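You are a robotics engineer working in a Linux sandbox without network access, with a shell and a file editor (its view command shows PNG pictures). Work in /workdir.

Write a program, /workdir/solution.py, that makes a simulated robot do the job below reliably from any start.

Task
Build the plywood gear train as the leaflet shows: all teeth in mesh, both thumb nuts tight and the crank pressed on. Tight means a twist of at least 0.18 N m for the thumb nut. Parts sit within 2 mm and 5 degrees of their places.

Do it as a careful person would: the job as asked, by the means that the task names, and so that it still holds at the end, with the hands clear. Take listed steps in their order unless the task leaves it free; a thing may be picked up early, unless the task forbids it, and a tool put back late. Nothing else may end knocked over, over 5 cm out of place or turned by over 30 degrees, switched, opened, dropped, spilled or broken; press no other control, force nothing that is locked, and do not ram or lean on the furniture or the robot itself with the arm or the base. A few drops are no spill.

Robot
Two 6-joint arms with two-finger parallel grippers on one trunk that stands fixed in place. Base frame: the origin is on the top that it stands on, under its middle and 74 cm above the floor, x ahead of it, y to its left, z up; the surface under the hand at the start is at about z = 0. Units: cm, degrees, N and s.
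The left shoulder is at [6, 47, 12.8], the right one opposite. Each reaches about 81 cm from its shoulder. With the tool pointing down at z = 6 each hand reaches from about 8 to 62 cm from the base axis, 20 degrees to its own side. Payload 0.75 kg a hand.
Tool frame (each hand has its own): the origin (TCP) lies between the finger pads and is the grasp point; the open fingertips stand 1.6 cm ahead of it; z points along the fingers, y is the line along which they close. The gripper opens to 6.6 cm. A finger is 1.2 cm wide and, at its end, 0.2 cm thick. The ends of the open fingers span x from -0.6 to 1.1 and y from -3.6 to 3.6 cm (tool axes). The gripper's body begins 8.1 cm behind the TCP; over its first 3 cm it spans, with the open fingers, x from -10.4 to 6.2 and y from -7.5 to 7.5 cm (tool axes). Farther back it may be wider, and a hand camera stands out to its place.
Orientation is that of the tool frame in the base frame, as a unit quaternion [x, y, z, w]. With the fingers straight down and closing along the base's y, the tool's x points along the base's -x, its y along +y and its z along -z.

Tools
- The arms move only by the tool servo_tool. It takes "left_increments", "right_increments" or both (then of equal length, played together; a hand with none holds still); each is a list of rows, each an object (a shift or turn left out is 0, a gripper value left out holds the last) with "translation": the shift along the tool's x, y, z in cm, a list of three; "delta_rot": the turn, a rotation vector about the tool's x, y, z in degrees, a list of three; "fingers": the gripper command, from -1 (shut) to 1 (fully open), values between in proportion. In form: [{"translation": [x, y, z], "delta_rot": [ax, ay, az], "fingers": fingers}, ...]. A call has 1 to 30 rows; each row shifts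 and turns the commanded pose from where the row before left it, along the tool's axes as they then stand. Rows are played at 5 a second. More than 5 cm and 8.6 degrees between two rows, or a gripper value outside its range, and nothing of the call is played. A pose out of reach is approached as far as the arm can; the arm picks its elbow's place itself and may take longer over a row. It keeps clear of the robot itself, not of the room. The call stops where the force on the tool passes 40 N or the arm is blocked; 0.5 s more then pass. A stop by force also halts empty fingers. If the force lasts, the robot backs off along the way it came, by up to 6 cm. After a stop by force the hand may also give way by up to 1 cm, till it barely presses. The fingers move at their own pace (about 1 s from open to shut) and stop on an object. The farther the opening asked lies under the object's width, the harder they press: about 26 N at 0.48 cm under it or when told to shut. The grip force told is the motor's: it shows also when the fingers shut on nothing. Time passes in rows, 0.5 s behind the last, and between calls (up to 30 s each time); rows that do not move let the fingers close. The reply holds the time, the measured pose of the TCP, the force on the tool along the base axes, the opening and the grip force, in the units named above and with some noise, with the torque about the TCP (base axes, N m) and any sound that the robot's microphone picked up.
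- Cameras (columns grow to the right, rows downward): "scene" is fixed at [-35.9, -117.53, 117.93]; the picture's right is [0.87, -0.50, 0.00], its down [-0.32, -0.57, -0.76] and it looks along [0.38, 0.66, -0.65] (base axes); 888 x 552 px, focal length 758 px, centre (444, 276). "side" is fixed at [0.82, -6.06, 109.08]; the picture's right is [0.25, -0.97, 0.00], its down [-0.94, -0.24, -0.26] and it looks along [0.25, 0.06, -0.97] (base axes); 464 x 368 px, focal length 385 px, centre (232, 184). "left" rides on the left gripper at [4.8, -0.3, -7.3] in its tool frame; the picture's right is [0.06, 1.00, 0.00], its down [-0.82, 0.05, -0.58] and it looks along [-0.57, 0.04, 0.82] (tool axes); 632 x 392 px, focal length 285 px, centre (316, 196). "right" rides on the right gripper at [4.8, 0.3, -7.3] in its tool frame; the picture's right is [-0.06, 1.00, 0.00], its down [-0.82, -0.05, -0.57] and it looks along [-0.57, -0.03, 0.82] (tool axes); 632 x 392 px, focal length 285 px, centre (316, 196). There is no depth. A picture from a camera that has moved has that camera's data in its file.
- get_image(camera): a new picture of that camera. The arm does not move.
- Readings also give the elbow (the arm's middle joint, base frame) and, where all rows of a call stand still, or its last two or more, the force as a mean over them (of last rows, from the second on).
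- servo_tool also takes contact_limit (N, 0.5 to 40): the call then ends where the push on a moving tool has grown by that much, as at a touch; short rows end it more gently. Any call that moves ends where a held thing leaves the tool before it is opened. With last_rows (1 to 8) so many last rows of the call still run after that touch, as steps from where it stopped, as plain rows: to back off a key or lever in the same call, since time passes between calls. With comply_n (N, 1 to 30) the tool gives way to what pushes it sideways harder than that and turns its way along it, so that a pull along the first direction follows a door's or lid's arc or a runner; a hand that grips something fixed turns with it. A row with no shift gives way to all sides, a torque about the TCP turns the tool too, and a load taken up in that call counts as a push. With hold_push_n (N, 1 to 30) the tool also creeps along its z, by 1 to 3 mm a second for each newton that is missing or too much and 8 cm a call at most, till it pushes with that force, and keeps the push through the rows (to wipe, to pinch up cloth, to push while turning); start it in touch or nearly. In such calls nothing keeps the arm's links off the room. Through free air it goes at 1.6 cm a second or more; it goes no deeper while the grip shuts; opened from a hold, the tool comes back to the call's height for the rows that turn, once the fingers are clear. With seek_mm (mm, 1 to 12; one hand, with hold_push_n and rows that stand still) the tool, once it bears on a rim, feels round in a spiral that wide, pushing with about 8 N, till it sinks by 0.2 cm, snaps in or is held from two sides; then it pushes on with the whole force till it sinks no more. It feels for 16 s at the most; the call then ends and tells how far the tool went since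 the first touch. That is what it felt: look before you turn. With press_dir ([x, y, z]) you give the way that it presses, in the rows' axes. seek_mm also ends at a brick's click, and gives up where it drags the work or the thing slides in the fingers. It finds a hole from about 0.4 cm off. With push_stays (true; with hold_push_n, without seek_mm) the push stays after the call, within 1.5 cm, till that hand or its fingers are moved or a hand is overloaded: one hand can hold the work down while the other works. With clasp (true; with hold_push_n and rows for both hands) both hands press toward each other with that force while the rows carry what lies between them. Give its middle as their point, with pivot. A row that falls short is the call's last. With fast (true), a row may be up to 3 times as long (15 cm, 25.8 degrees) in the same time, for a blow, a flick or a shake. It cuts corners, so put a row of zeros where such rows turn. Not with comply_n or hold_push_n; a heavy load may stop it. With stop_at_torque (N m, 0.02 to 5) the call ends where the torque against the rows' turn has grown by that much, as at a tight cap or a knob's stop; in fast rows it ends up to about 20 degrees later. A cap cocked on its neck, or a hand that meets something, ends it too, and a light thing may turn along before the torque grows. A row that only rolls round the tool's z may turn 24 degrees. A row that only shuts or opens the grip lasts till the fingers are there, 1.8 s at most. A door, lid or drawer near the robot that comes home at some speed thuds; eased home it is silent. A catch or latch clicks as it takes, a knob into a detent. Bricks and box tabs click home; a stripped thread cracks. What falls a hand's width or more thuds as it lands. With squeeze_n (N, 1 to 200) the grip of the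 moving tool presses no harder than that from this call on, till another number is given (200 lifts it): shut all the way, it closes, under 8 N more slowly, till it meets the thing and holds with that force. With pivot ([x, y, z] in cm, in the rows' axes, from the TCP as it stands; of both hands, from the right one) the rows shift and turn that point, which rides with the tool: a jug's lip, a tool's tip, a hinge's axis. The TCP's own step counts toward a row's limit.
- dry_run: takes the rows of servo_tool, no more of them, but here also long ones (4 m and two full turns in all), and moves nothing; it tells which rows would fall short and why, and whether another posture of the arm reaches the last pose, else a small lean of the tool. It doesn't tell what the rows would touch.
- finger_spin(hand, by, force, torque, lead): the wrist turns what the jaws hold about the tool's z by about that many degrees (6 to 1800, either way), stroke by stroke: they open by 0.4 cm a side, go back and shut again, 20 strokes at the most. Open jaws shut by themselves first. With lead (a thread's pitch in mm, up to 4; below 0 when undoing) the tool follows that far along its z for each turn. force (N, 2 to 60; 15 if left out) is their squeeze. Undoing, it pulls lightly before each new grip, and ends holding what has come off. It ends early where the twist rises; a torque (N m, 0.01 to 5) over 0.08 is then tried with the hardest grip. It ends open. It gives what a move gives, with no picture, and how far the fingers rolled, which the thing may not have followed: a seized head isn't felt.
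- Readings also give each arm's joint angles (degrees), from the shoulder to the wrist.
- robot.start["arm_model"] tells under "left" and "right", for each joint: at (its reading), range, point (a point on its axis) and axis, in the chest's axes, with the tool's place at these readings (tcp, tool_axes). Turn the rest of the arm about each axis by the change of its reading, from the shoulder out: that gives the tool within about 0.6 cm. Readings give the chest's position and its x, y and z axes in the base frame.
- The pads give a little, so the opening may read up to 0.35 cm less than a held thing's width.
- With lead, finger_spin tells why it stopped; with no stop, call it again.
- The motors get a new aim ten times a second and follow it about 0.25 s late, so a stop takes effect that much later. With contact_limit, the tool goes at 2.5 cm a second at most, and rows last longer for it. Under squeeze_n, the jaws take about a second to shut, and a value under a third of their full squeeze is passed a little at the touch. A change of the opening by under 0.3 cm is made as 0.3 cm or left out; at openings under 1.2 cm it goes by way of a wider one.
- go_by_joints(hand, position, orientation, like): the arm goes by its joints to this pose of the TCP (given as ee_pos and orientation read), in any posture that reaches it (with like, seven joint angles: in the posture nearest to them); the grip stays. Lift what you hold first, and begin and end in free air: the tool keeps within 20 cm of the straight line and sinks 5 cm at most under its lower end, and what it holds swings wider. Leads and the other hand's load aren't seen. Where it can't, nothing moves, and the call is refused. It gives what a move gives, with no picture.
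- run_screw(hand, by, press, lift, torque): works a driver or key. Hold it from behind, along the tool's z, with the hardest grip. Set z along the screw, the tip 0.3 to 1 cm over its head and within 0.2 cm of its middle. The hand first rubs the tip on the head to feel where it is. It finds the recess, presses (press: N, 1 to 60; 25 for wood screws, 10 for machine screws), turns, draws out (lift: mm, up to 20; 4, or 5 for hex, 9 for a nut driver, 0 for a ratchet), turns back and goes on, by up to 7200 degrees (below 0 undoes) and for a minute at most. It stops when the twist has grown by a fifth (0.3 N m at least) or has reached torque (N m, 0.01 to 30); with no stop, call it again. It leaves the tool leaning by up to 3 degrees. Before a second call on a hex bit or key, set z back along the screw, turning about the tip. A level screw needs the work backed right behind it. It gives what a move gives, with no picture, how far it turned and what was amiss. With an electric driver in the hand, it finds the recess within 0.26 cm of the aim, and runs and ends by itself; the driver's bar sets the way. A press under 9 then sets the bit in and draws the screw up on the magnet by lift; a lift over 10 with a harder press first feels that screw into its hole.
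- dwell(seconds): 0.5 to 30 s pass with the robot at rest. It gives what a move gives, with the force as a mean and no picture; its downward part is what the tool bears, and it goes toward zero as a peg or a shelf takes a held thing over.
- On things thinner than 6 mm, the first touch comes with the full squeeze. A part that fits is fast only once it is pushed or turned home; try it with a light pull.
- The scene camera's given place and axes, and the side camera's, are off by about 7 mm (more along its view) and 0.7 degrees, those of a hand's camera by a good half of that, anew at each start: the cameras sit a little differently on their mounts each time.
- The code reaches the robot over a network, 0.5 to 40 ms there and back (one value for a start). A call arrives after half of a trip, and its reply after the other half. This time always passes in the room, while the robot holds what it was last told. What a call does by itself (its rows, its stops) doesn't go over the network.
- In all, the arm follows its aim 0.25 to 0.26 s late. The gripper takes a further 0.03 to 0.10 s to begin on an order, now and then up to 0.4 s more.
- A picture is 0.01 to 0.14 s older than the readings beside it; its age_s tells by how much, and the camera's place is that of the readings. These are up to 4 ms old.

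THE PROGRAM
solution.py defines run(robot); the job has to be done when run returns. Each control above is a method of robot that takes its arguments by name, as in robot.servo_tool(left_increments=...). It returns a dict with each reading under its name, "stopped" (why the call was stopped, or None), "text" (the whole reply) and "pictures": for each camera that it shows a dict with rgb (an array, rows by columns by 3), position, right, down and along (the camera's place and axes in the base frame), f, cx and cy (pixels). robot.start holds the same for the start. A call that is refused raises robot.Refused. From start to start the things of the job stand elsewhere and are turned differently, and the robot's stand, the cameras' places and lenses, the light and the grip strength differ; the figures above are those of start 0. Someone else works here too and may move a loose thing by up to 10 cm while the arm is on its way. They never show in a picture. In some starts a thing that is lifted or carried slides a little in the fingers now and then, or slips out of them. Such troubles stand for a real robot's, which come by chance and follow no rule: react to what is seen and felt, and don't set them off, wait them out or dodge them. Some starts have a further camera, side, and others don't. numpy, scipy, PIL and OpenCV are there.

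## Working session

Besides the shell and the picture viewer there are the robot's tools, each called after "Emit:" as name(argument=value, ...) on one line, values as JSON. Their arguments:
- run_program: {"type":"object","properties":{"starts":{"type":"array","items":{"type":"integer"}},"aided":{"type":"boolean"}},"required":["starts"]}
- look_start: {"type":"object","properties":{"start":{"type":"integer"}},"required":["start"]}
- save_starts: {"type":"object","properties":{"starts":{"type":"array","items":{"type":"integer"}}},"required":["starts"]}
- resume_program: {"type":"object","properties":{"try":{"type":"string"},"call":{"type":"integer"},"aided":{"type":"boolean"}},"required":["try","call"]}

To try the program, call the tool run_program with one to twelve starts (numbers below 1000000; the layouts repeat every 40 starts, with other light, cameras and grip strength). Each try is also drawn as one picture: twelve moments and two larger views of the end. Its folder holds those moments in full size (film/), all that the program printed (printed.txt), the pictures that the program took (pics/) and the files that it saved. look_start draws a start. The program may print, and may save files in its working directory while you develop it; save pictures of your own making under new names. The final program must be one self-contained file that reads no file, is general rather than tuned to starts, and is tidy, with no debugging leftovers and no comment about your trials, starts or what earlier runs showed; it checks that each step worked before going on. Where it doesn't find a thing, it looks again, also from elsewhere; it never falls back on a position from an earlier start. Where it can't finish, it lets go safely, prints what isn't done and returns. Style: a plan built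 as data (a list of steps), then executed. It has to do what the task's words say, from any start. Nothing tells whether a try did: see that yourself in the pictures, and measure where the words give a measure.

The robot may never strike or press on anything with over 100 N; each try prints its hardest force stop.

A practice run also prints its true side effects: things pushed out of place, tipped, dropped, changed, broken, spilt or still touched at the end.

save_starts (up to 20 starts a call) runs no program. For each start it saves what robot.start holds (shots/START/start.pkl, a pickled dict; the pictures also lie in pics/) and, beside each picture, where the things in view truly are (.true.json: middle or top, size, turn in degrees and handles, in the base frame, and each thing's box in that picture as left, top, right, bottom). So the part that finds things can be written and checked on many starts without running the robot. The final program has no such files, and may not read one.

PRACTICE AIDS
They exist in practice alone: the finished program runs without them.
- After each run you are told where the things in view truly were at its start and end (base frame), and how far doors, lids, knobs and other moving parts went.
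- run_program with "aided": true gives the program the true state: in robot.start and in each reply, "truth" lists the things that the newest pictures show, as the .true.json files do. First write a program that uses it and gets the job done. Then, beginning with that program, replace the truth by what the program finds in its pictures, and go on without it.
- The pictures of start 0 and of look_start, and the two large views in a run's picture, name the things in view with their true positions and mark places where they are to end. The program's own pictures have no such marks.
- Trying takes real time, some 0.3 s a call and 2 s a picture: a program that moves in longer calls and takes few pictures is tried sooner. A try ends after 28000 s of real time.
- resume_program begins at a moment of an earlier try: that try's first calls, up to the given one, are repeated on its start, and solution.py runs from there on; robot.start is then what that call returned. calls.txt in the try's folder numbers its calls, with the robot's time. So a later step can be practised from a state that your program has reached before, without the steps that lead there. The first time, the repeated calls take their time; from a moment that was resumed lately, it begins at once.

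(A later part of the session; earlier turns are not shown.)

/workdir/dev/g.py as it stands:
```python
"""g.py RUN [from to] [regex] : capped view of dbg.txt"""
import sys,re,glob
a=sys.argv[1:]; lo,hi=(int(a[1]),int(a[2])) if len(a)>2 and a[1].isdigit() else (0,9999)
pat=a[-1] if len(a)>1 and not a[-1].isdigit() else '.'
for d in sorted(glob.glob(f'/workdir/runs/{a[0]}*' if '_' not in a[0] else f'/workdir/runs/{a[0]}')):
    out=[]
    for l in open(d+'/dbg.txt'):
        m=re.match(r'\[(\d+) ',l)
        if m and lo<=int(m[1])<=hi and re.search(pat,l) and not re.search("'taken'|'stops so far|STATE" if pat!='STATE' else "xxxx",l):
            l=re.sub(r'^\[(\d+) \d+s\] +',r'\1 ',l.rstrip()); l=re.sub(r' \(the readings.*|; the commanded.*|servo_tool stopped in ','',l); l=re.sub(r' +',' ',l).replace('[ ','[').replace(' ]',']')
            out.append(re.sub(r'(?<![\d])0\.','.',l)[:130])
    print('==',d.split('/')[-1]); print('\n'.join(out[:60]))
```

Emit:
run_program(starts=[224,143,175,218,34,151,179,117,120,166,183,188])

```text
start 224: the program ran to its end; ended at 669 s after 459 calls; force stops 0; side effects: none; picture: runs/048_start224/film.png
truly, at the start (base frame, cm): short spacer middle [15.5, -7.1, 0.6], turned -6.0 degrees; tall spacer middle [7.7, 3.0, 1.1], turned 87.0 degrees; black pillar middle [23.2, -27.5, 2.1], turned 89.0 degrees; black pillar middle [24.6, -43.9, 2.1], turned -34.0 degrees; blue gear middle [19.8, 22.2, 2.2], turned -146.0 degrees; yellow gear middle [40.8, 35.3, 0.9], turned 64.0 degrees; green gear middle [42.0, 19.9, 0.9], turned 36.0 degrees; red gear middle [36.0, -31.7, 0.9], turned -134.0 degrees; gear bridge middle [41.3, -7.3, 1.7], turned -93.0 degrees; thumb nut middle [46.4, -20.3, 0.7], turned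 -6.0 degrees; thumb nut middle [17.3, -37.1, 0.7], turned 22.0 degrees; orange crank middle [12.2, -19.3, 1.0], turned -139.0 degrees; bridge rest middle [41.3, -7.3, 0.7], turned -93.0 degrees
truly, at the end (base frame, cm): short spacer middle [30.0, -5.5, 2.4], turned -6.0 degrees; tall spacer middle [30.0, -11.1, 2.9], turned 110.0 degrees; black pillar middle [30.0, 6.2, 3.9], turned 100.0 degrees; black pillar middle [30.0, -16.2, 3.9], turned 25.0 degrees; blue gear middle [24.1, -2.9, 4.0], turned -147.0 degrees; yellow gear middle [30.0, 0.5, 2.7], turned 36.0 degrees; green gear middle [30.0, -5.5, 3.8], turned 18.0 degrees; red gear middle [30.0, -11.1, 4.9], turned -100.0 degrees; gear bridge middle [30.0, -4.9, 6.2], turned -90.0 degrees; thumb nut middle [30.0, 6.2, 7.2], turned -25.0 degrees; thumb nut middle [30.0, -16.2, 7.2], turned 91.0 degrees; orange crank middle [24.1, -4.0, 6.3], turned -91.0 degrees
0 troubles

start 143: the program ran to its end; ended at 770 s after 521 calls; force stops 0; side effects: none; picture: runs/048_start143/film.png
truly, at the start (base frame, cm): short spacer middle [45.7, 3.8, 0.6], turned 93.0 degrees; tall spacer middle [41.9, 34.5, 1.1], turned 83.0 degrees; black pillar middle [26.5, -41.9, 2.1], turned -37.0 degrees; black pillar middle [37.7, -19.0, 2.1], turned 175.0 degrees; blue gear middle [52.4, 27.7, 2.2], turned -129.0 degrees; yellow gear middle [9.1, 14.0, 0.9], turned 152.0 degrees; green gear middle [22.7, 37.4, 0.9], turned 120.0 degrees; red gear middle [25.9, -16.0, 0.9], turned 51.0 degrees; gear bridge middle [50.9, 4.6, 1.7], turned -88.0 degrees; thumb nut middle [12.9, -22.3, 0.7], turned 85.0 degrees; thumb nut middle [15.8, -27.0, 0.7], turned 95.0 degrees; orange crank middle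 [12.8, 3.6, 1.0], turned -42.0 degrees; bridge rest middle [50.9, 4.6, 0.7], turned -88.0 degrees; leaflet middle [69.3, 9.1, 13.3], turned -89.0 degrees
truly, at the end (base frame, cm): short spacer middle [35.0, 4.5, 2.4], turned 93.0 degrees; tall spacer middle [35.0, -1.1, 2.9], turned 59.0 degrees; black pillar middle [35.0, -6.2, 3.9], turned 45.0 degrees; black pillar middle [35.0, 16.2, 3.9], turned 173.0 degrees; blue gear middle [29.1, 7.1, 4.0], turned -142.0 degrees; yellow gear middle [35.0, 10.5, 2.7], turned 158.0 degrees; green gear middle [35.0, 4.5, 3.8], turned 120.0 degrees; red gear middle [35.0, -1.1, 4.9], turned 64.0 degrees; gear bridge middle [35.0, 4.9, 6.2], turned -90.0 degrees; thumb nut middle [35.0, 16.2, 7.2], turned 105.0 degrees; thumb nut middle [35.0, -6.2, 7.2], turned 118.0 degrees; orange crank middle [29.1, 5.9, 6.3], turned -89.0 degrees
2 troubles

start 175: the program ran to its end; ended at 722 s after 504 calls; force stops 0; side effects: none; picture: runs/048_start175/film.png
truly, at the start (base frame, cm): short spacer middle [12.9, 4.8, 0.6], turned -135.0 degrees; tall spacer middle [42.5, 31.6, 1.1], turned -102.0 degrees; black pillar middle [30.3, -34.0, 2.1], turned 33.0 degrees; black pillar middle [18.8, -3.4, 2.1], turned -104.0 degrees; blue gear middle [36.1, 31.6, 2.2], turned -3.0 degrees; yellow gear middle [7.3, 14.7, 0.9], turned 94.0 degrees; green gear middle [37.1, 41.6, 0.9], turned 78.0 degrees; red gear middle [1.5, -30.0, 0.9], turned -88.0 degrees; gear bridge middle [45.5, 7.0, 1.7], turned -68.0 degrees; thumb nut middle [42.9, -8.6, 0.7], turned 140.0 degrees; thumb nut middle [29.3, -18.8, 0.7], turned -95.0 degrees; orange crank middle [17.0, -26.2, 1.0], turned -100.0 degrees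; bridge rest middle [45.5, 7.0, 0.7], turned -68.0 degrees; leaflet middle [63.7, 16.2, 13.3], turned -92.0 degrees
truly, at the end (base frame, cm): short spacer middle [30.0, 9.5, 2.4], turned -135.0 degrees; tall spacer middle [30.0, 3.9, 2.9], turned -103.0 degrees; black pillar middle [30.0, -1.2, 3.9], turned 105.0 degrees; black pillar middle [30.0, 21.2, 3.8], turned -104.0 degrees; blue gear middle [24.1, 12.1, 4.0], turned -11.0 degrees; yellow gear middle [30.0, 15.5, 2.7], turned 84.0 degrees; green gear middle [30.0, 9.5, 3.8], turned 66.0 degrees; red gear middle [30.0, 3.9, 4.9], turned 173.0 degrees; gear bridge middle [30.0, 9.9, 6.2], turned -90.0 degrees; thumb nut middle [30.0, 21.2, 7.1], turned 143.0 degrees; thumb nut middle [30.0, -1.2, 7.2], turned -60.0 degrees; orange crank middle [24.1, 10.9, 6.3], turned -90.0 degrees
0 troubles

start 218: the program ran to its end; ended at 766 s after 528 calls; force stops 0; side effects: none; picture: runs/048_start218/film.png
truly, at the start (base frame, cm): short spacer middle [12.6, -6.2, 0.6], turned 52.0 degrees; tall spacer middle [21.9, -6.9, 1.1], turned -150.0 degrees; black pillar middle [27.7, -56.8, 2.1], turned -34.0 degrees; black pillar middle [41.1, -46.9, 2.1], turned 65.0 degrees; blue gear middle [22.8, 17.1, 2.2], turned -98.0 degrees; yellow gear middle [50.6, 29.7, 0.9], turned 8.0 degrees; green gear middle [39.9, 17.1, 0.9], turned 62.0 degrees; red gear middle [22.1, -32.3, 0.9], turned 60.0 degrees; gear bridge middle [46.8, -11.4, 1.7], turned -99.0 degrees; thumb nut middle [40.4, -37.3, 0.7], turned 126.0 degrees; thumb nut middle [45.6, -28.0, 0.7], turned -68.0 degrees; orange crank middle [26.4, -47.5, 1.0], turned -90.0 degrees; leaflet middle [64.0, -18.2, 13.3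], turned -94.0 degrees; bridge rest middle [46.8, -11.4, 0.7], turned -99.0 degrees
truly, at the end (base frame, cm): short spacer middle [35.0, -10.5, 2.4], turned 53.0 degrees; tall spacer middle [35.0, -16.1, 2.9], turned -115.0 degrees; black pillar middle [35.0, -21.2, 3.9], turned 41.0 degrees; black pillar middle [35.0, 1.2, 3.9], turned 103.0 degrees; blue gear middle [29.1, -7.9, 4.0], turned -94.0 degrees; yellow gear middle [35.0, -4.5, 2.7], turned -36.0 degrees; green gear middle [35.0, -10.5, 3.8], turned 90.0 degrees; red gear middle [35.0, -16.1, 4.9], turned 60.0 degrees; gear bridge middle [35.0, -10.1, 6.2], turned -90.0 degrees; thumb nut middle [35.0, -21.2, 7.2], turned -120.0 degrees; thumb nut middle [35.0, 1.2, 7.2], turned -40.0 degrees; orange crank middle [29.1, -9.0, 6.3], turned -89.0 degrees
0 troubles

start 34: the program ran to its end; ended at 414 s after 371 calls; force stops 0; side effects: none; picture: runs/048_start34/film.png
truly, at the start (base frame, cm): short spacer middle [12.9, 18.4, 0.6], turned -155.0 degrees; tall spacer middle [17.5, 33.9, 1.1], turned -5.0 degrees; black pillar middle [17.3, -16.9, 2.1], turned -71.0 degrees; black pillar middle [47.3, -5.9, 2.1], turned -107.0 degrees; blue gear middle [10.5, 27.4, 2.2], turned 110.0 degrees; yellow gear middle [30.4, 24.7, 0.9], turned -86.0 degrees; green gear middle [43.5, 27.8, 0.9], turned 126.0 degrees; red gear middle [19.4, -35.6, 0.9], turned -105.0 degrees; gear bridge middle [40.1, -11.8, 1.7], turned -95.0 degrees; thumb nut middle [25.8, -19.7, 0.7], turned -143.0 degrees; thumb nut middle [2.2, -31.5, 0.7], turned -34.0 degrees; orange crank middle [46.5, -20.9, 1.0], turned -166.0 degrees; bridge rest middle [40.1, -11.8, 0.7], turned -95.0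 degrees; leaflet middle [62.9, -1.8, 13.3], turned -96.0 degrees
truly, at the end (base frame, cm): short spacer middle [30.0, -0.5, 2.4], turned -155.0 degrees; tall spacer middle [30.0, -6.1, 2.9], turned 126.0 degrees; black pillar middle [30.0, -11.2, 3.9], turned -59.0 degrees; black pillar middle [30.1, 11.2, 3.9], turned -60.0 degrees; blue gear middle [24.1, 2.1, 4.0], turned 102.0 degrees; yellow gear middle [30.0, 5.5, 2.7], turned -120.0 degrees; green gear middle [30.0, -0.5, 3.8], turned 132.0 degrees; red gear middle [30.0, -6.1, 4.9], turned -103.0 degrees; gear bridge middle [30.0, 0.0, 6.2], turned -90.0 degrees; thumb nut middle [30.0, 11.2, 7.7], turned 152.0 degrees; thumb nut middle [2.2, -31.5, 0.7], turned -34.0 degrees; orange crank middle [46.5, -20.9, 1.0], turned -166.0 degrees; bridge rest middle [40.2, -11.8, 0.7], turned -95.0 degrees; leaflet middle [62.9, -1.8, 13.3], turned -96.0 degrees
Stopped, because the left arm cannot get where it is to go. Not done: tighten the thumb nut on the left stud; mount the thumb nut on the right stud; tighten the thumb nut on the right stud; mount the crank on the shaft; press the crank on the shaft
8 troubles

start 151: the program ran to its end; ended at 774 s after 525 calls; force stops 0; side effects: none; picture: runs/048_start151/film.png
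truly, at the start (base frame, cm): short spacer middle [26.4, 38.0, 0.6], turned 64.0 degrees; tall spacer middle [28.9, 13.0, 1.1], turned 67.0 degrees; black pillar middle [38.8, -27.5, 2.1], turned 139.0 degrees; black pillar middle [32.6, -49.9, 2.1], turned 149.0 degrees; blue gear middle [47.5, 11.7, 2.2], turned -167.0 degrees; yellow gear middle [33.4, 25.6, 0.9], turned 120.0 degrees; green gear middle [7.6, 25.1, 0.9], turned -164.0 degrees; red gear middle [16.8, -32.5, 0.9], turned -49.0 degrees; gear bridge middle [44.6, -8.8, 1.7], turned -89.0 degrees; thumb nut middle [32.6, -33.2, 0.7], turned -90.0 degrees; thumb nut middle [25.6, -42.7, 0.7], turned 127.0 degrees; orange crank middle [43.0, -36.9, 1.0], turned -158.0 degrees; bridge rest middle [44.6, -8.8, 0.7], turned -89.0 degrees; leaflet middle [63.2, -9.5, 13.3], turned -88.0 degrees
truly, at the end (base frame, cm): short spacer middle [35.0, -5.5, 2.4], turned -114.0 degrees; tall spacer middle [35.0, -11.1, 2.9], turned 55.0 degrees; black pillar middle [35.0, 6.2, 3.9], turned 166.0 degrees; black pillar middle [35.0, -16.2, 3.9], turned 41.0 degrees; blue gear middle [29.1, -2.9, 4.0], turned 179.0 degrees; yellow gear middle [35.0, 0.5, 2.7], turned 97.0 degrees; green gear middle [35.0, -5.5, 3.8], turned -138.0 degrees; red gear middle [35.0, -11.1, 4.9], turned -33.0 degrees; gear bridge middle [35.0, -5.0, 6.2], turned -90.0 degrees; thumb nut middle [35.0, 6.2, 7.2], turned -64.0 degrees; thumb nut middle [35.0, -16.2, 7.2], turned 161.0 degrees; orange crank middle [29.2, -4.0, 6.3], turned -89.0 degrees
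2 troubles

start 179: the program ran to its end; ended at 676 s after 441 calls; force stops 0; side effects: none; picture: runs/048_start179/film.png
truly, at the start (base frame, cm): short spacer middle [34.3, 26.8, 0.6], turned 55.0 degrees; tall spacer middle [12.4, 9.8, 1.1], turned -47.0 degrees; black pillar middle [11.7, -8.8, 2.1], turned 170.0 degrees; black pillar middle [29.1, -32.9, 2.1], turned 154.0 degrees; blue gear middle [31.3, 45.8, 2.2], turned 120.0 degrees; yellow gear middle [19.9, 22.5, 0.9], turned -159.0 degrees; green gear middle [43.8, 44.7, 0.9], turned 0.0 degrees; red gear middle [42.8, -19.5, 0.9], turned -143.0 degrees; gear bridge middle [48.1, 7.0, 1.7], turned -101.0 degrees; thumb nut middle [47.8, -30.5, 0.7], turned -43.0 degrees; thumb nut middle [24.3, -28.0, 0.7], turned -152.0 degrees; orange crank middle [8.8, -31.6, 1.0], turned -168.0 degrees; bridge rest middle [48.1, 7.0, 0.7], turned -101.0 degrees; leaflet middle [65.8, 7.7, 13.3], turned -86.0 degrees
truly, at the end (base frame, cm): short spacer middle [35.0, 4.5, 2.4], turned 55.0 degrees; tall spacer middle [35.0, -1.1, 2.9], turned -35.0 degrees; black pillar middle [35.0, 16.1, 3.9], turned 171.0 degrees; black pillar middle [35.0, -6.2, 3.9], turned 167.0 degrees; blue gear middle [29.1, 7.1, 4.0], turned 101.0 degrees; yellow gear middle [35.0, 10.5, 2.7], turned -156.0 degrees; green gear middle [35.0, 4.5, 3.8], turned -12.0 degrees; red gear middle [35.0, -1.1, 4.9], turned -103.0 degrees; gear bridge middle [35.0, 5.0, 6.2], turned -90.0 degrees; thumb nut middle [35.0, -6.2, 7.2], turned 64.0 degrees; thumb nut middle [35.0, 16.2, 7.2], turned -170.0 degrees; orange crank middle [29.1, 5.9, 6.3], turned -91.0 degrees
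0 troubles

start 117: the program ran to its end; ended at 682 s after 469 calls; force stops 0; side effects: none; picture: runs/048_start117/film.png
truly, at the start (base frame, cm): short spacer middle [22.5, 12.3, 0.6], turned 23.0 degrees; tall spacer middle [16.2, 3.1, 1.1], turned 46.0 degrees; black pillar middle [19.8, -21.3, 2.1], turned 73.0 degrees; black pillar middle [13.3, -24.5, 2.1], turned 59.0 degrees; blue gear middle [32.5, 31.4, 2.2], turned -177.0 degrees; yellow gear middle [8.3, 27.1, 0.9], turned 100.0 degrees; green gear middle [49.0, 21.6, 0.9], turned -102.0 degrees; red gear middle [50.5, -35.0, 0.9], turned -130.0 degrees; gear bridge middle [45.0, 0.1, 1.7], turned -97.0 degrees; thumb nut middle [43.3, -23.7, 0.7], turned -47.0 degrees; thumb nut middle [33.2, -43.5, 0.7], turned -139.0 degrees; orange crank middle [50.1, -22.1, 1.0], turned 173.0 degrees; bridge rest middle [45.0, 0.1, 0.7], turned -97.0 degrees; leaflet middle [67.5, -6.4, 13.3], turned -91.0 degrees
truly, at the end (base frame, cm): short spacer middle [35.0, -5.5, 2.4], turned 23.0 degrees; tall spacer middle [35.0, -11.1, 2.9], turned 45.0 degrees; black pillar middle [35.0, 6.2, 3.9], turned 73.0 degrees; black pillar middle [35.0, -16.2, 3.9], turned 70.0 degrees; blue gear middle [29.1, -2.9, 4.0], turned 180.0 degrees; yellow gear middle [35.0, 0.5, 2.7], turned 96.0 degrees; green gear middle [35.0, -5.5, 3.8], turned -121.0 degrees; red gear middle [35.0, -11.1, 4.9], turned -83.0 degrees; gear bridge middle [35.0, -5.0, 6.2], turned -90.0 degrees; thumb nut middle [35.0, 6.2, 7.2], turned -27.0 degrees; thumb nut middle [35.0, -16.2, 7.2], turned -108.0 degrees; orange crank middle [29.1, -4.1, 6.3], turned -90.0 degrees
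0 troubles

start 120: the program ran to its end; ended at 739 s after 482 calls; force stops 0; side effects: none; picture: runs/048_start120/film.png
truly, at the start (base frame, cm): short spacer middle [28.4, 14.0, 0.6], turned 21.0 degrees; tall spacer middle [28.4, 27.4, 1.1], turned -133.0 degrees; black pillar middle [21.4, -11.8, 2.1], turned -52.0 degrees; black pillar middle [16.8, -8.5, 2.1], turned -48.0 degrees; blue gear middle [23.8, 39.9, 2.2], turned 75.0 degrees; yellow gear middle [16.9, 4.9, 0.9], turned 123.0 degrees; green gear middle [38.7, 23.9, 0.9], turned 99.0 degrees; red gear middle [5.0, -28.8, 0.9], turned 130.0 degrees; gear bridge middle [48.7, 4.6, 1.7], turned -86.0 degrees; thumb nut middle [54.5, -24.2, 0.7], turned 37.0 degrees; thumb nut middle [35.1, -27.7, 0.7], turned -39.0 degrees; orange crank middle [47.6, -31.4, 1.0], turned -18.0 degrees; bridge rest middle [48.7, 4.6, 0.7], turned -86.0 degrees; leaflet middle [67.6, 3.1, 13.3], turned -92.0 degrees
truly, at the end (base frame, cm): short spacer middle [35.0, -5.5, 2.4], turned 8.0 degrees; tall spacer middle [35.0, -11.1, 2.9], turned -131.0 degrees; black pillar middle [35.0, -16.2, 3.9], turned -4.0 degrees; black pillar middle [35.0, 6.2, 3.9], turned -48.0 degrees; blue gear middle [29.1, -2.9, 4.0], turned 78.0 degrees; yellow gear middle [35.0, 0.5, 2.7], turned 96.0 degrees; green gear middle [35.0, -5.5, 3.8], turned 96.0 degrees; red gear middle [35.0, -11.1, 4.9], turned 137.0 degrees; gear bridge middle [35.0, -5.0, 6.2], turned -90.0 degrees; thumb nut middle [35.0, 6.2, 7.2], turned 109.0 degrees; thumb nut middle [35.0, -16.2, 7.2], turned -14.0 degrees; orange crank middle [29.1, -4.1, 6.3], turned -91.0 degrees
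0 troubles

start 166: the program ran to its end; ended at 710 s after 474 calls; force stops 0; side effects: none; picture: runs/048_start166/film.png
truly, at the start (base frame, cm): short spacer middle [34.8, 36.3, 0.6], turned 158.0 degrees; tall spacer middle [16.3, 7.4, 1.1], turned -163.0 degrees; black pillar middle [49.2, -14.2, 2.1], turned 46.0 degrees; black pillar middle [18.2, -40.4, 2.1], turned -100.0 degrees; blue gear middle [16.3, 34.5, 2.2], turned -133.0 degrees; yellow gear middle [32.0, 47.8, 0.9], turned 170.0 degrees; green gear middle [36.4, 27.2, 0.9], turned 6.0 degrees; red gear middle [27.3, -29.9, 0.9], turned -150.0 degrees; gear bridge middle [45.0, 7.0, 1.7], turned -96.0 degrees; thumb nut middle [44.5, -28.3, 0.7], turned 41.0 degrees; thumb nut middle [18.3, 2.7, 0.7], turned 74.0 degrees; orange crank middle [9.1, -10.7, 1.0], turned -105.0 degrees; bridge rest middle [45.0, 7.0, 0.7], turned -96.0 degrees; leaflet middle [68.6, 8.2, 13.3], turned -96.0 degrees
truly, at the end (base frame, cm): tall spacer middle [35.0, -1.1, 2.9], turned -161.0 degrees; black pillar middle [35.0, 16.2, 3.9], turned 46.0 degrees; black pillar middle [35.0, -6.2, 3.9], turned -28.0 degrees; blue gear middle [29.1, 7.1, 4.0], turned -126.0 degrees; yellow gear middle [35.0, 10.5, 2.7], turned 168.0 degrees; green gear middle [35.0, 4.5, 3.8], turned -11.0 degrees; red gear middle [35.0, -1.1, 4.9], turned -124.0 degrees; gear bridge middle [35.0, 5.0, 6.2], turned -90.0 degrees; thumb nut middle [35.0, -6.2, 7.2], turned 57.0 degrees; thumb nut middle [35.0, 16.2, 7.2], turned 99.0 degrees; orange crank middle [29.1, 5.9, 6.3], turned -89.0 degrees
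0 troubles

start 183: the program ran to its end; ended at 733 s after 512 calls; force stops 0; side effects: none; picture: runs/048_start183/film.png
truly, at the start (base frame, cm): short spacer middle [45.7, 3.8, 0.6], turned 93.0 degrees; tall spacer middle [41.9, 34.5, 1.1], turned 83.0 degrees; black pillar middle [26.5, -41.9, 2.1], turned -37.0 degrees; black pillar middle [37.7, -19.0, 2.1], turned 175.0 degrees; blue gear middle [52.4, 27.7, 2.2], turned -129.0 degrees; yellow gear middle [9.1, 14.0, 0.9], turned 152.0 degrees; green gear middle [22.7, 37.4, 0.9], turned 120.0 degrees; red gear middle [25.9, -16.0, 0.9], turned 51.0 degrees; gear bridge middle [50.9, 4.6, 1.7], turned -88.0 degrees; thumb nut middle [12.9, -22.3, 0.7], turned 85.0 degrees; thumb nut middle [15.8, -27.0, 0.7], turned 95.0 degrees; orange crank middle [12.8, 3.6, 1.0], turned -42.0 degrees; bridge rest middle [50.9, 4.6, 0.7], turned -88.0 degrees; leaflet middle [69.3, 9.0, 13.3], turned -89.0 degrees
truly, at the end (base frame, cm): short spacer middle [35.0, 4.5, 2.4], turned 82.0 degrees; tall spacer middle [35.0, -1.1, 2.9], turned 60.0 degrees; black pillar middle [35.0, -6.2, 3.9], turned 33.0 degrees; black pillar middle [35.0, 16.2, 3.9], turned 173.0 degrees; blue gear middle [29.1, 7.1, 4.0], turned -138.0 degrees; yellow gear middle [35.0, 10.5, 2.7], turned 156.0 degrees; green gear middle [35.0, 4.5, 3.8], turned 120.0 degrees; red gear middle [35.0, -1.1, 4.9], turned 64.0 degrees; gear bridge middle [35.0, 5.0, 6.2], turned -90.0 degrees; thumb nut middle [35.0, 16.2, 7.2], turned 97.0 degrees; thumb nut middle [35.0, -6.2, 7.2], turned 120.0 degrees; orange crank middle [29.1, 5.9, 6.3], turned -90.0 degrees
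0 troubles

start 188: the program ran to its end; ended at 680 s after 482 calls; force stops 0; side effects: none; picture: runs/048_start188/film.png
truly, at the start (base frame, cm): short spacer middle [17.2, 0.9, 0.6], turned 114.0 degrees; tall spacer middle [18.3, 33.8, 1.1], turned 125.0 degrees; black pillar middle [39.2, -36.6, 2.1], turned 127.0 degrees; black pillar middle [39.7, -21.2, 2.1], turned 96.0 degrees; blue gear middle [20.7, 15.5, 2.2], turned 163.0 degrees; yellow gear middle [46.1, 14.9, 0.9], turned 122.0 degrees; green gear middle [45.0, 29.0, 0.9], turned -53.0 degrees; red gear middle [30.9, -23.8, 0.9], turned 30.0 degrees; gear bridge middle [48.3, -7.6, 1.7], turned -70.0 degrees; thumb nut middle [17.4, -6.4, 0.7], turned 56.0 degrees; thumb nut middle [40.7, -25.9, 0.7], turned -131.0 degrees; orange crank middle [14.6, -16.3, 1.0], turned 31.0 degrees; bridge rest middle [48.3, -7.6, 0.7], turned -70.0 degrees; leaflet middle [67.8, 1.5, 13.3], turned -96.0 degrees
truly, at the end (base frame, cm): short spacer middle [35.0, -5.5, 2.4], turned 126.0 degrees; tall spacer middle [35.0, -11.1, 2.9], turned 149.0 degrees; black pillar middle [35.0, -16.2, 3.9], turned -173.0 degrees; black pillar middle [35.0, 6.2, 3.9], turned 108.0 degrees; blue gear middle [29.1, -2.9, 4.0], turned 155.0 degrees; yellow gear middle [35.0, 0.5, 2.7], turned 96.0 degrees; green gear middle [35.0, -5.5, 3.8], turned -84.0 degrees; red gear middle [35.0, -11.1, 4.9], turned 17.0 degrees; gear bridge middle [35.0, -4.9, 6.2], turned -90.0 degrees; thumb nut middle [35.0, 6.2, 7.2], turned 78.0 degrees; thumb nut middle [35.0, -16.2, 7.2], turned -105.0 degrees; orange crank middle [29.1, -4.1, 6.3], turned -90.0 degrees
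0 troubles
```

```bash
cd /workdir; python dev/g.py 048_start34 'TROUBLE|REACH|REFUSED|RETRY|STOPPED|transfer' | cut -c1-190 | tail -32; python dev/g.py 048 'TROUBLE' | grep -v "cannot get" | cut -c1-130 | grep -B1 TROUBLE
```

```text
78 transfer yellow gear 1 [30.5 24.4 -.1] left 0 4.55 1.2 True
98 transfer blue gear 1 [10.5 27.2 -.2] left 0 2.2 .2 True
119 transfer green gear 1 [43.7 27.5 -.1] left 0 4.55 .8 True
141 transfer red gear 1 [19.4 -35.8 -.2] right 0 2.2 .6 True
163 transfer pillar 1 [47.7 -6.1 -.3] right 10 2.0 2.2 False
176 transfer pillar 1 [14.3 2.8 .] left 0 2.0 .6 True
200 transfer pillar 1 [17.3 -17.1 -.2] right 10 2.0 2.2 True
222 transfer bridge 1 [40.2 -12.1 1.5] right 0 2.4 1.0 True
241 RETRY mount the bridge on the studs
257 transfer thumb nut 1 [25.9 -20. -.] right 0 2.75 .2 False
269 transfer thumb nut 1 [13.9 2.9 .] left 0 2.75 .7 True
290 RETRY mount the thumb nut on the left stud
302 RETRY mount the thumb nut on the left stud
313 RETRY mount the thumb nut on the left stud
323 STOPPED row 3 (left hand): the torque grew by the amount asked
331 REACH w 2 (row 2: joint 6 at its end (1 is at the shoulder); short by .3 cm and 6.0 degrees)
331 TROUBLE the left arm cannot get where it is to go
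336 REACH w 1 (row 1: joint 6 at its end (1 is at the shoulder); short by .8 cm and .0 degrees)
336 TROUBLE the left arm cannot get where it is to go
341 REACH w 1 (row 1: joint 6 at its end (1 is at the shoulder); short by 1.1 cm and 5.0 degrees)
341 TROUBLE the left arm cannot get where it is to go
346 REACH w 1 (row 1: joint 6 at its end (1 is at the shoulder); short by 1.1 cm and 5.0 degrees)
346 TROUBLE the left arm cannot get where it is to go
351 REACH w 1 (row 1: joint 6 at its end (1 is at the shoulder); short by 1.1 cm and 5.0 degrees)
351 TROUBLE the left arm cannot get where it is to go
356 REACH w 1 (row 1: joint 6 at its end (1 is at the shoulder); short by 1.1 cm and 5.0 degrees)
356 TROUBLE the left arm cannot get where it is to go
361 REACH w 1 (row 1: joint 6 at its end (1 is at the shoulder); short by 1.1 cm and 5.0 degrees)
361 TROUBLE the left arm cannot get where it is to go
366 REACH w 1 (row 1: joint 6 at its end (1 is at the shoulder); short by 1.2 cm and 6.0 degrees)
366 TROUBLE the left arm cannot get where it is to go
371 REACH w 1 (row 1: joint 6 at its end (1 is at the shoulder); short by 1.5 cm and 6.0 degrees)
== 048_start143
72 TROUBLE the yellow gear is no longer where it was
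436 TROUBLE the hand did not get hold of the crank
== 048_start151
57 TROUBLE the short spacer is not to be seen on the middle axle
69 TROUBLE the short spacer is no longer where it was
```

```bash
cd /workdir; ls src dev; wc -l src/*.py
```

```text
dev:
a1.py
a2.py
a3.py
a4.py
ab.py
ab2.py
b1.py
br.py
c.py
c1.pkl
c1.py
c2.py
c3.py
cal.py
cal2.py
cov.py
cov2.py
cr.py
cr2.py
d1.py
dbg.py
dbg_show.py
dr.py
dr2.py
e1.py
e2.py
ex.py
ex2.py
ex3.py
f1.py
fing.pkl
fing.py
fp.py
fp2.py
fr1.py
fr2.py
fr3.py
g.py
geo.py
gl.py
h.py
hub.py
ik1.py
ik2.py
ik3.py
ik4.py
ik5.py
ik6.py
k1.py
k2.py
kin.py
lag.py
lag2.py
lag3.py
lag4.py
lag5.py
lag6.py
lag7.py
layouts.pkl
lf.py
mod.py
mont.py
n1.py
n2.py
ov.py
p1.py
p2.py
pl1.py
pl2.py
pl3.py
pl4.py
pl5.py
rp.py
rs.py
s1.py
s2.py
s3.py
sg.py
sl.py
ss.py
st.py
stall.py
sub.py
sv.py
sv2.py
sv3.py
t47.py
tr.py
truth.py
vis.py
wb.py
y1.py
y2.pkl
y2.py
y3.py

src:
build.py
hooks.py
p0_geometry.py
p1_vision.py
p2_kit.py
p3_arm.py
p4_bench.py
p5_ways.py
p6_job.py
p9_survey_test.py
x_ab.py
x_crank.py
x_drop.py
x_dry.py
x_end.py
x_jit.py
x_nut.py
x_plan.py
x_quit.py
x_scr.py
x_stair.py
x_sway.py
    14 src/build.py
    65 src/hooks.py
   130 src/p0_geometry.py
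   361 src/p1_vision.py
   210 src/p2_kit.py
   328 src/p3_arm.py
   244 src/p4_bench.py
   193 src/p5_ways.py
   478 src/p6_job.py
    13 src/p9_survey_test.py
    37 src/x_ab.py
     2 src/x_crank.py
    24 src/x_drop.py
    27 src/x_dry.py
     1 src/x_end.py
    13 src/x_jit.py
     1 src/x_nut.py
     1 src/x_plan.py
     8 src/x_quit.py
    23 src/x_scr.py
    13 src/x_stair.py
    12 src/x_sway.py
  2198 total
```

```bash
cd /workdir; python dev/g.py 048_start34 280 345 '.' | cut -c1-260 | head -120
```

```text
== 048_start34
280 hold 77 .92 [.02 -.01 .35 .46 .17 .52]
280 locate 242 .8 [-.07 -.03 -.01 .16 -.27 .19] [.16 -.23]
282 hold 74 .88 [-. -. .01 .2 -.02 .01]
282 locate 239 .81 [-.09 -.02 .03 .05 -.07 .01] [.26]
282 settle .332 [-.27 -.14 .42 -.12 .05 -.02]
283 settle .207 [-.2 -.06 -.03 .14 -.19 -.1]
284 settle .205 [-.2 -.05 -.05 .14 -.19 -.1]
285 settle .141 [-.13 .01 -.09 -.2 .19 -.11]
286 settle .136 [-.02 -.11 .06 -.44 -.08 -.27]
287 sink .41 [.16 -.15] [.3 -1.3 8.6]
288 sink .25 [.28 -.32] [.5 -2.9 10.7]
289 sink .2 [.28 -.33] [.1 -.9 12.4]
290 hold 77 .93 [.18 .01 -.06 -.3 15.56 .51]
290 locate 251 .87 [-.04 -.02 .01 .13 -.26 .23] []
290 level 14.5 5.71
290 RETRY mount the thumb nut on the left stud
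293 hold 80 .98 [.05 -. -.04 -.01 2.38 -.01]
293 locate 421 .85 [.08 .03 -.01 -.46 -.06 .72] [.32]
295 hold 80 .98 [. . -. -.02 .07 .05]
295 locate 375 .87 [.05 .01 . .02 -.21 .5] []
295 settle .159 [-. -.08 .41 -.17 -.35 .68]
296 settle .194 [-.07 -.17 .05 -.33 -.12 -.14]
297 settle .118 [.01 .08 -.19 .44 -.05 -.1]
298 sink .28 [.08 -.1] [-1.5 .9 10.3]
299 sink .12 [.14 -.22] [-1.5 -.3 12.2]
300 sink .02 [.08 -.17] [-1.1 -1.7 11.3]
301 hold 77 .93 [.16 . -.1 .17 12.38 .54]
301 locate 320 .84 [.03 .01 -.02 -. .1 .36] []
301 level 11.8 5.51
302 hold 77 .93 [.03 -. -.04 .12 .48 .14]
302 locate 324 .85 [.02 .01 -.02 -.05 .06 .22] []
302 level 12.3 5.54
302 RETRY mount the thumb nut on the left stud
305 hold 76 .93 [. . -. .05 -.4 .5]
305 locate 535 .78 [.05 .08 -.03 .26 .47 .23] [-.73 -.58 .24]
307 hold 77 .95 [.02 . -.02 .11 .16 .11]
307 locate 545 .78 [.07 .03 .03 .07 .08 .18] [.16 .18]
307 settle .202 [. .01 .66 -.39 .24 .24]
308 settle .079 [-.06 . -.07 .31 .14 -.28]
309 sink .29 [-.02 -.12] [-1. 2.9 10.1]
310 sink .14 [-.02 -.29] [-1.5 2.1 12.5]
311 sink .05 [.01 -.3] [-2.1 4.4 14.1]
312 hold 79 .78 [.16 -. -.2 .16 16.71 -.26]
312 locate 581 .71 [-.01 -. -.01 .06 .13 .09] [.14 .13 -.89 -.26]
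312 level 16.1 5.58
313 hold 81 .79 [.02 -. -.05 .14 .14 -.]
313 locate 577 .7 [-.01 -.01 -.01 .1 -. .07] [-.16]
313 level 16.2 5.6
313 RETRY mount the thumb nut on the left stud
316 hold 74 .75 [. -.01 -. .14 .05 -.17]
316 locate 516 .79 [.01 -.1 .05 .19 .29 .02] [-.26 .27 .61 .72]
318 hold 82 .81 [-. .01 .01 .05 -. .14]
318 locate 447 .76 [.03 .05 .04 -.18 .13 -.12] [.22 -.16]
318 settle .144 [.03 -.06 .41 -.32 .26 -.2]
319 settle .07 [.05 -.04 .05 -.29 .27 -.1]
320 sink .04 [-.07 -.03] [.5 -1. 2.6]
321 sink -.09 [-.04 .] [-2.4 3.2 7.7]
322 hold 77 .75 [.01 .01 .01 .02 .33 .61]
322 locate 442 .73 [-. .04 -.04 .03 .08 -.12] [.17]
322 level .4 5.33
```

```bash
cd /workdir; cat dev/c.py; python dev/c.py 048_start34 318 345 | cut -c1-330
```

```text
"""c.py RUN from to : readings per call"""
import pickle,sys
L=pickle.load(open(f'/workdir/runs/{sys.argv[1]}/log.pkl','rb'))
for i in range(int(sys.argv[2]),min(int(sys.argv[3])+1,len(L))):
    n,kw,r=L[i]
    if n=='get_image': print(i,'pic',kw['camera']); continue
    s='left' if 'left_increments' in kw else 'right'
    rows=kw.get(s+'_increments',[])
    print(i,s[0],len(rows),{k:v for k,v in kw.items() if 'incr' not in k and k!='press_dir'} or '',rows[0].get('fingers','') if rows else '',r.get(s+'_ee_pos'),r.get(s+'_contact_force'),r.get(s+'_moment',[0]*3)[2],r.get(s+'_width'),r.get(s+'_grip_force'),(r.get('stopped') or '')[-40:],r.get('heard',''))
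318 pic left
319 l 2   [29.69, 11.81, 9.18] [1.4, -1.3, 3.3] -0.08 2.66 32.5  
320 l 2   [29.56, 11.84, 8.5] [0.5, -1.0, 2.6] 0.04 2.66 32.7  
321 l 2   [29.58, 11.88, 8.37] [-2.4, 3.2, 7.7] 0.03 2.66 32.8  
322 pic left
323 l 4 {'stop_at_torque': 0.08}  [29.56, 11.91, 8.05] [1.5, -0.4, -1.9] -0.01 2.7 33.6 e commanded pose is now the measured one 
324 l 1  0.27272727272727293 [29.52, 11.91, 8.05] [0.5, 0.6, -2.7] -0.1 4.18 0.2  
325 l 4   [29.48, 11.87, 11.03] [-1.0, -0.4, -5.7] 0.04 4.18 0.2  
326 pic left
327 l 1  0.28787878787878785 [29.51, 11.87, 11.07] [-1.0, -0.1, -6.0] 0.04 4.18 0.1  
328 l 1   [29.53, 11.86, 11.11] [-0.1, -0.6, -5.8] 0.04 4.18 0.1  
329 l 12   [29.61, 11.82, 11.31] [0.2, -0.7, -3.9] 0.04 4.18 0.0  
330 pic left
331 l 8   [29.76, 11.73, 11.04] [-5.7, 6.2, -0.8] 0.02 4.18 0.0  
332 l 3   [29.77, 11.71, 11.05] [-5.3, 5.5, -0.8] 0.03 4.18 0.1  
333 l 1  0.5696969696969696 [29.78, 11.73, 11.03] [-4.7, 5.0, 0.2] -0.06 5.21 0.0  
334 l 2   [29.79, 11.72, 11.05] [-3.8, 3.4, -0.1] 0.0 5.21 0.1  
335 l 1   [29.78, 11.6, 11.53] [-0.6, -0.1, -6.0] 0.03 5.21 0.1  
336 l 20  1.0 [29.86, 11.6, 11.64] [-0.8, -0.2, -5.4] -0.08 6.57 0.1  
337 l 3   [29.87, 11.59, 11.67] [0.5, -0.7, -4.5] -0.08 6.57 0.1  
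338 l 1  1.0 [29.88, 11.58, 11.69] [1.1, -2.0, -4.8] -0.09 6.57 0.0  
339 l 2   [29.9, 11.58, 11.76] [1.5, -2.0, -4.5] -0.09 6.57 0.0  
340 l 1   [29.87, 11.5, 12.44] [0.2, -1.1, -4.6] 0.1 6.57 0.0  
341 l 20  1.0 [29.95, 11.55, 12.51] [-0.4, -0.8, -4.2] 0.09 6.57 0.1  
342 l 3   [29.97, 11.54, 12.55] [-0.3, -2.2, -4.6] 0.1 6.57 0.1  
343 l 1  1.0 [29.99, 11.53, 12.58] [-0.3, -1.6, -3.5] 0.08 6.57 0.0  
344 l 2   [30.01, 11.51, 12.63] [3.0, -2.5, -3.2] -0.08 6.57 0.1  
345 l 1   [30.01, 11.49, 12.62] [1.3, -2.0, -2.4] -0.02 6.57 0.0  
```

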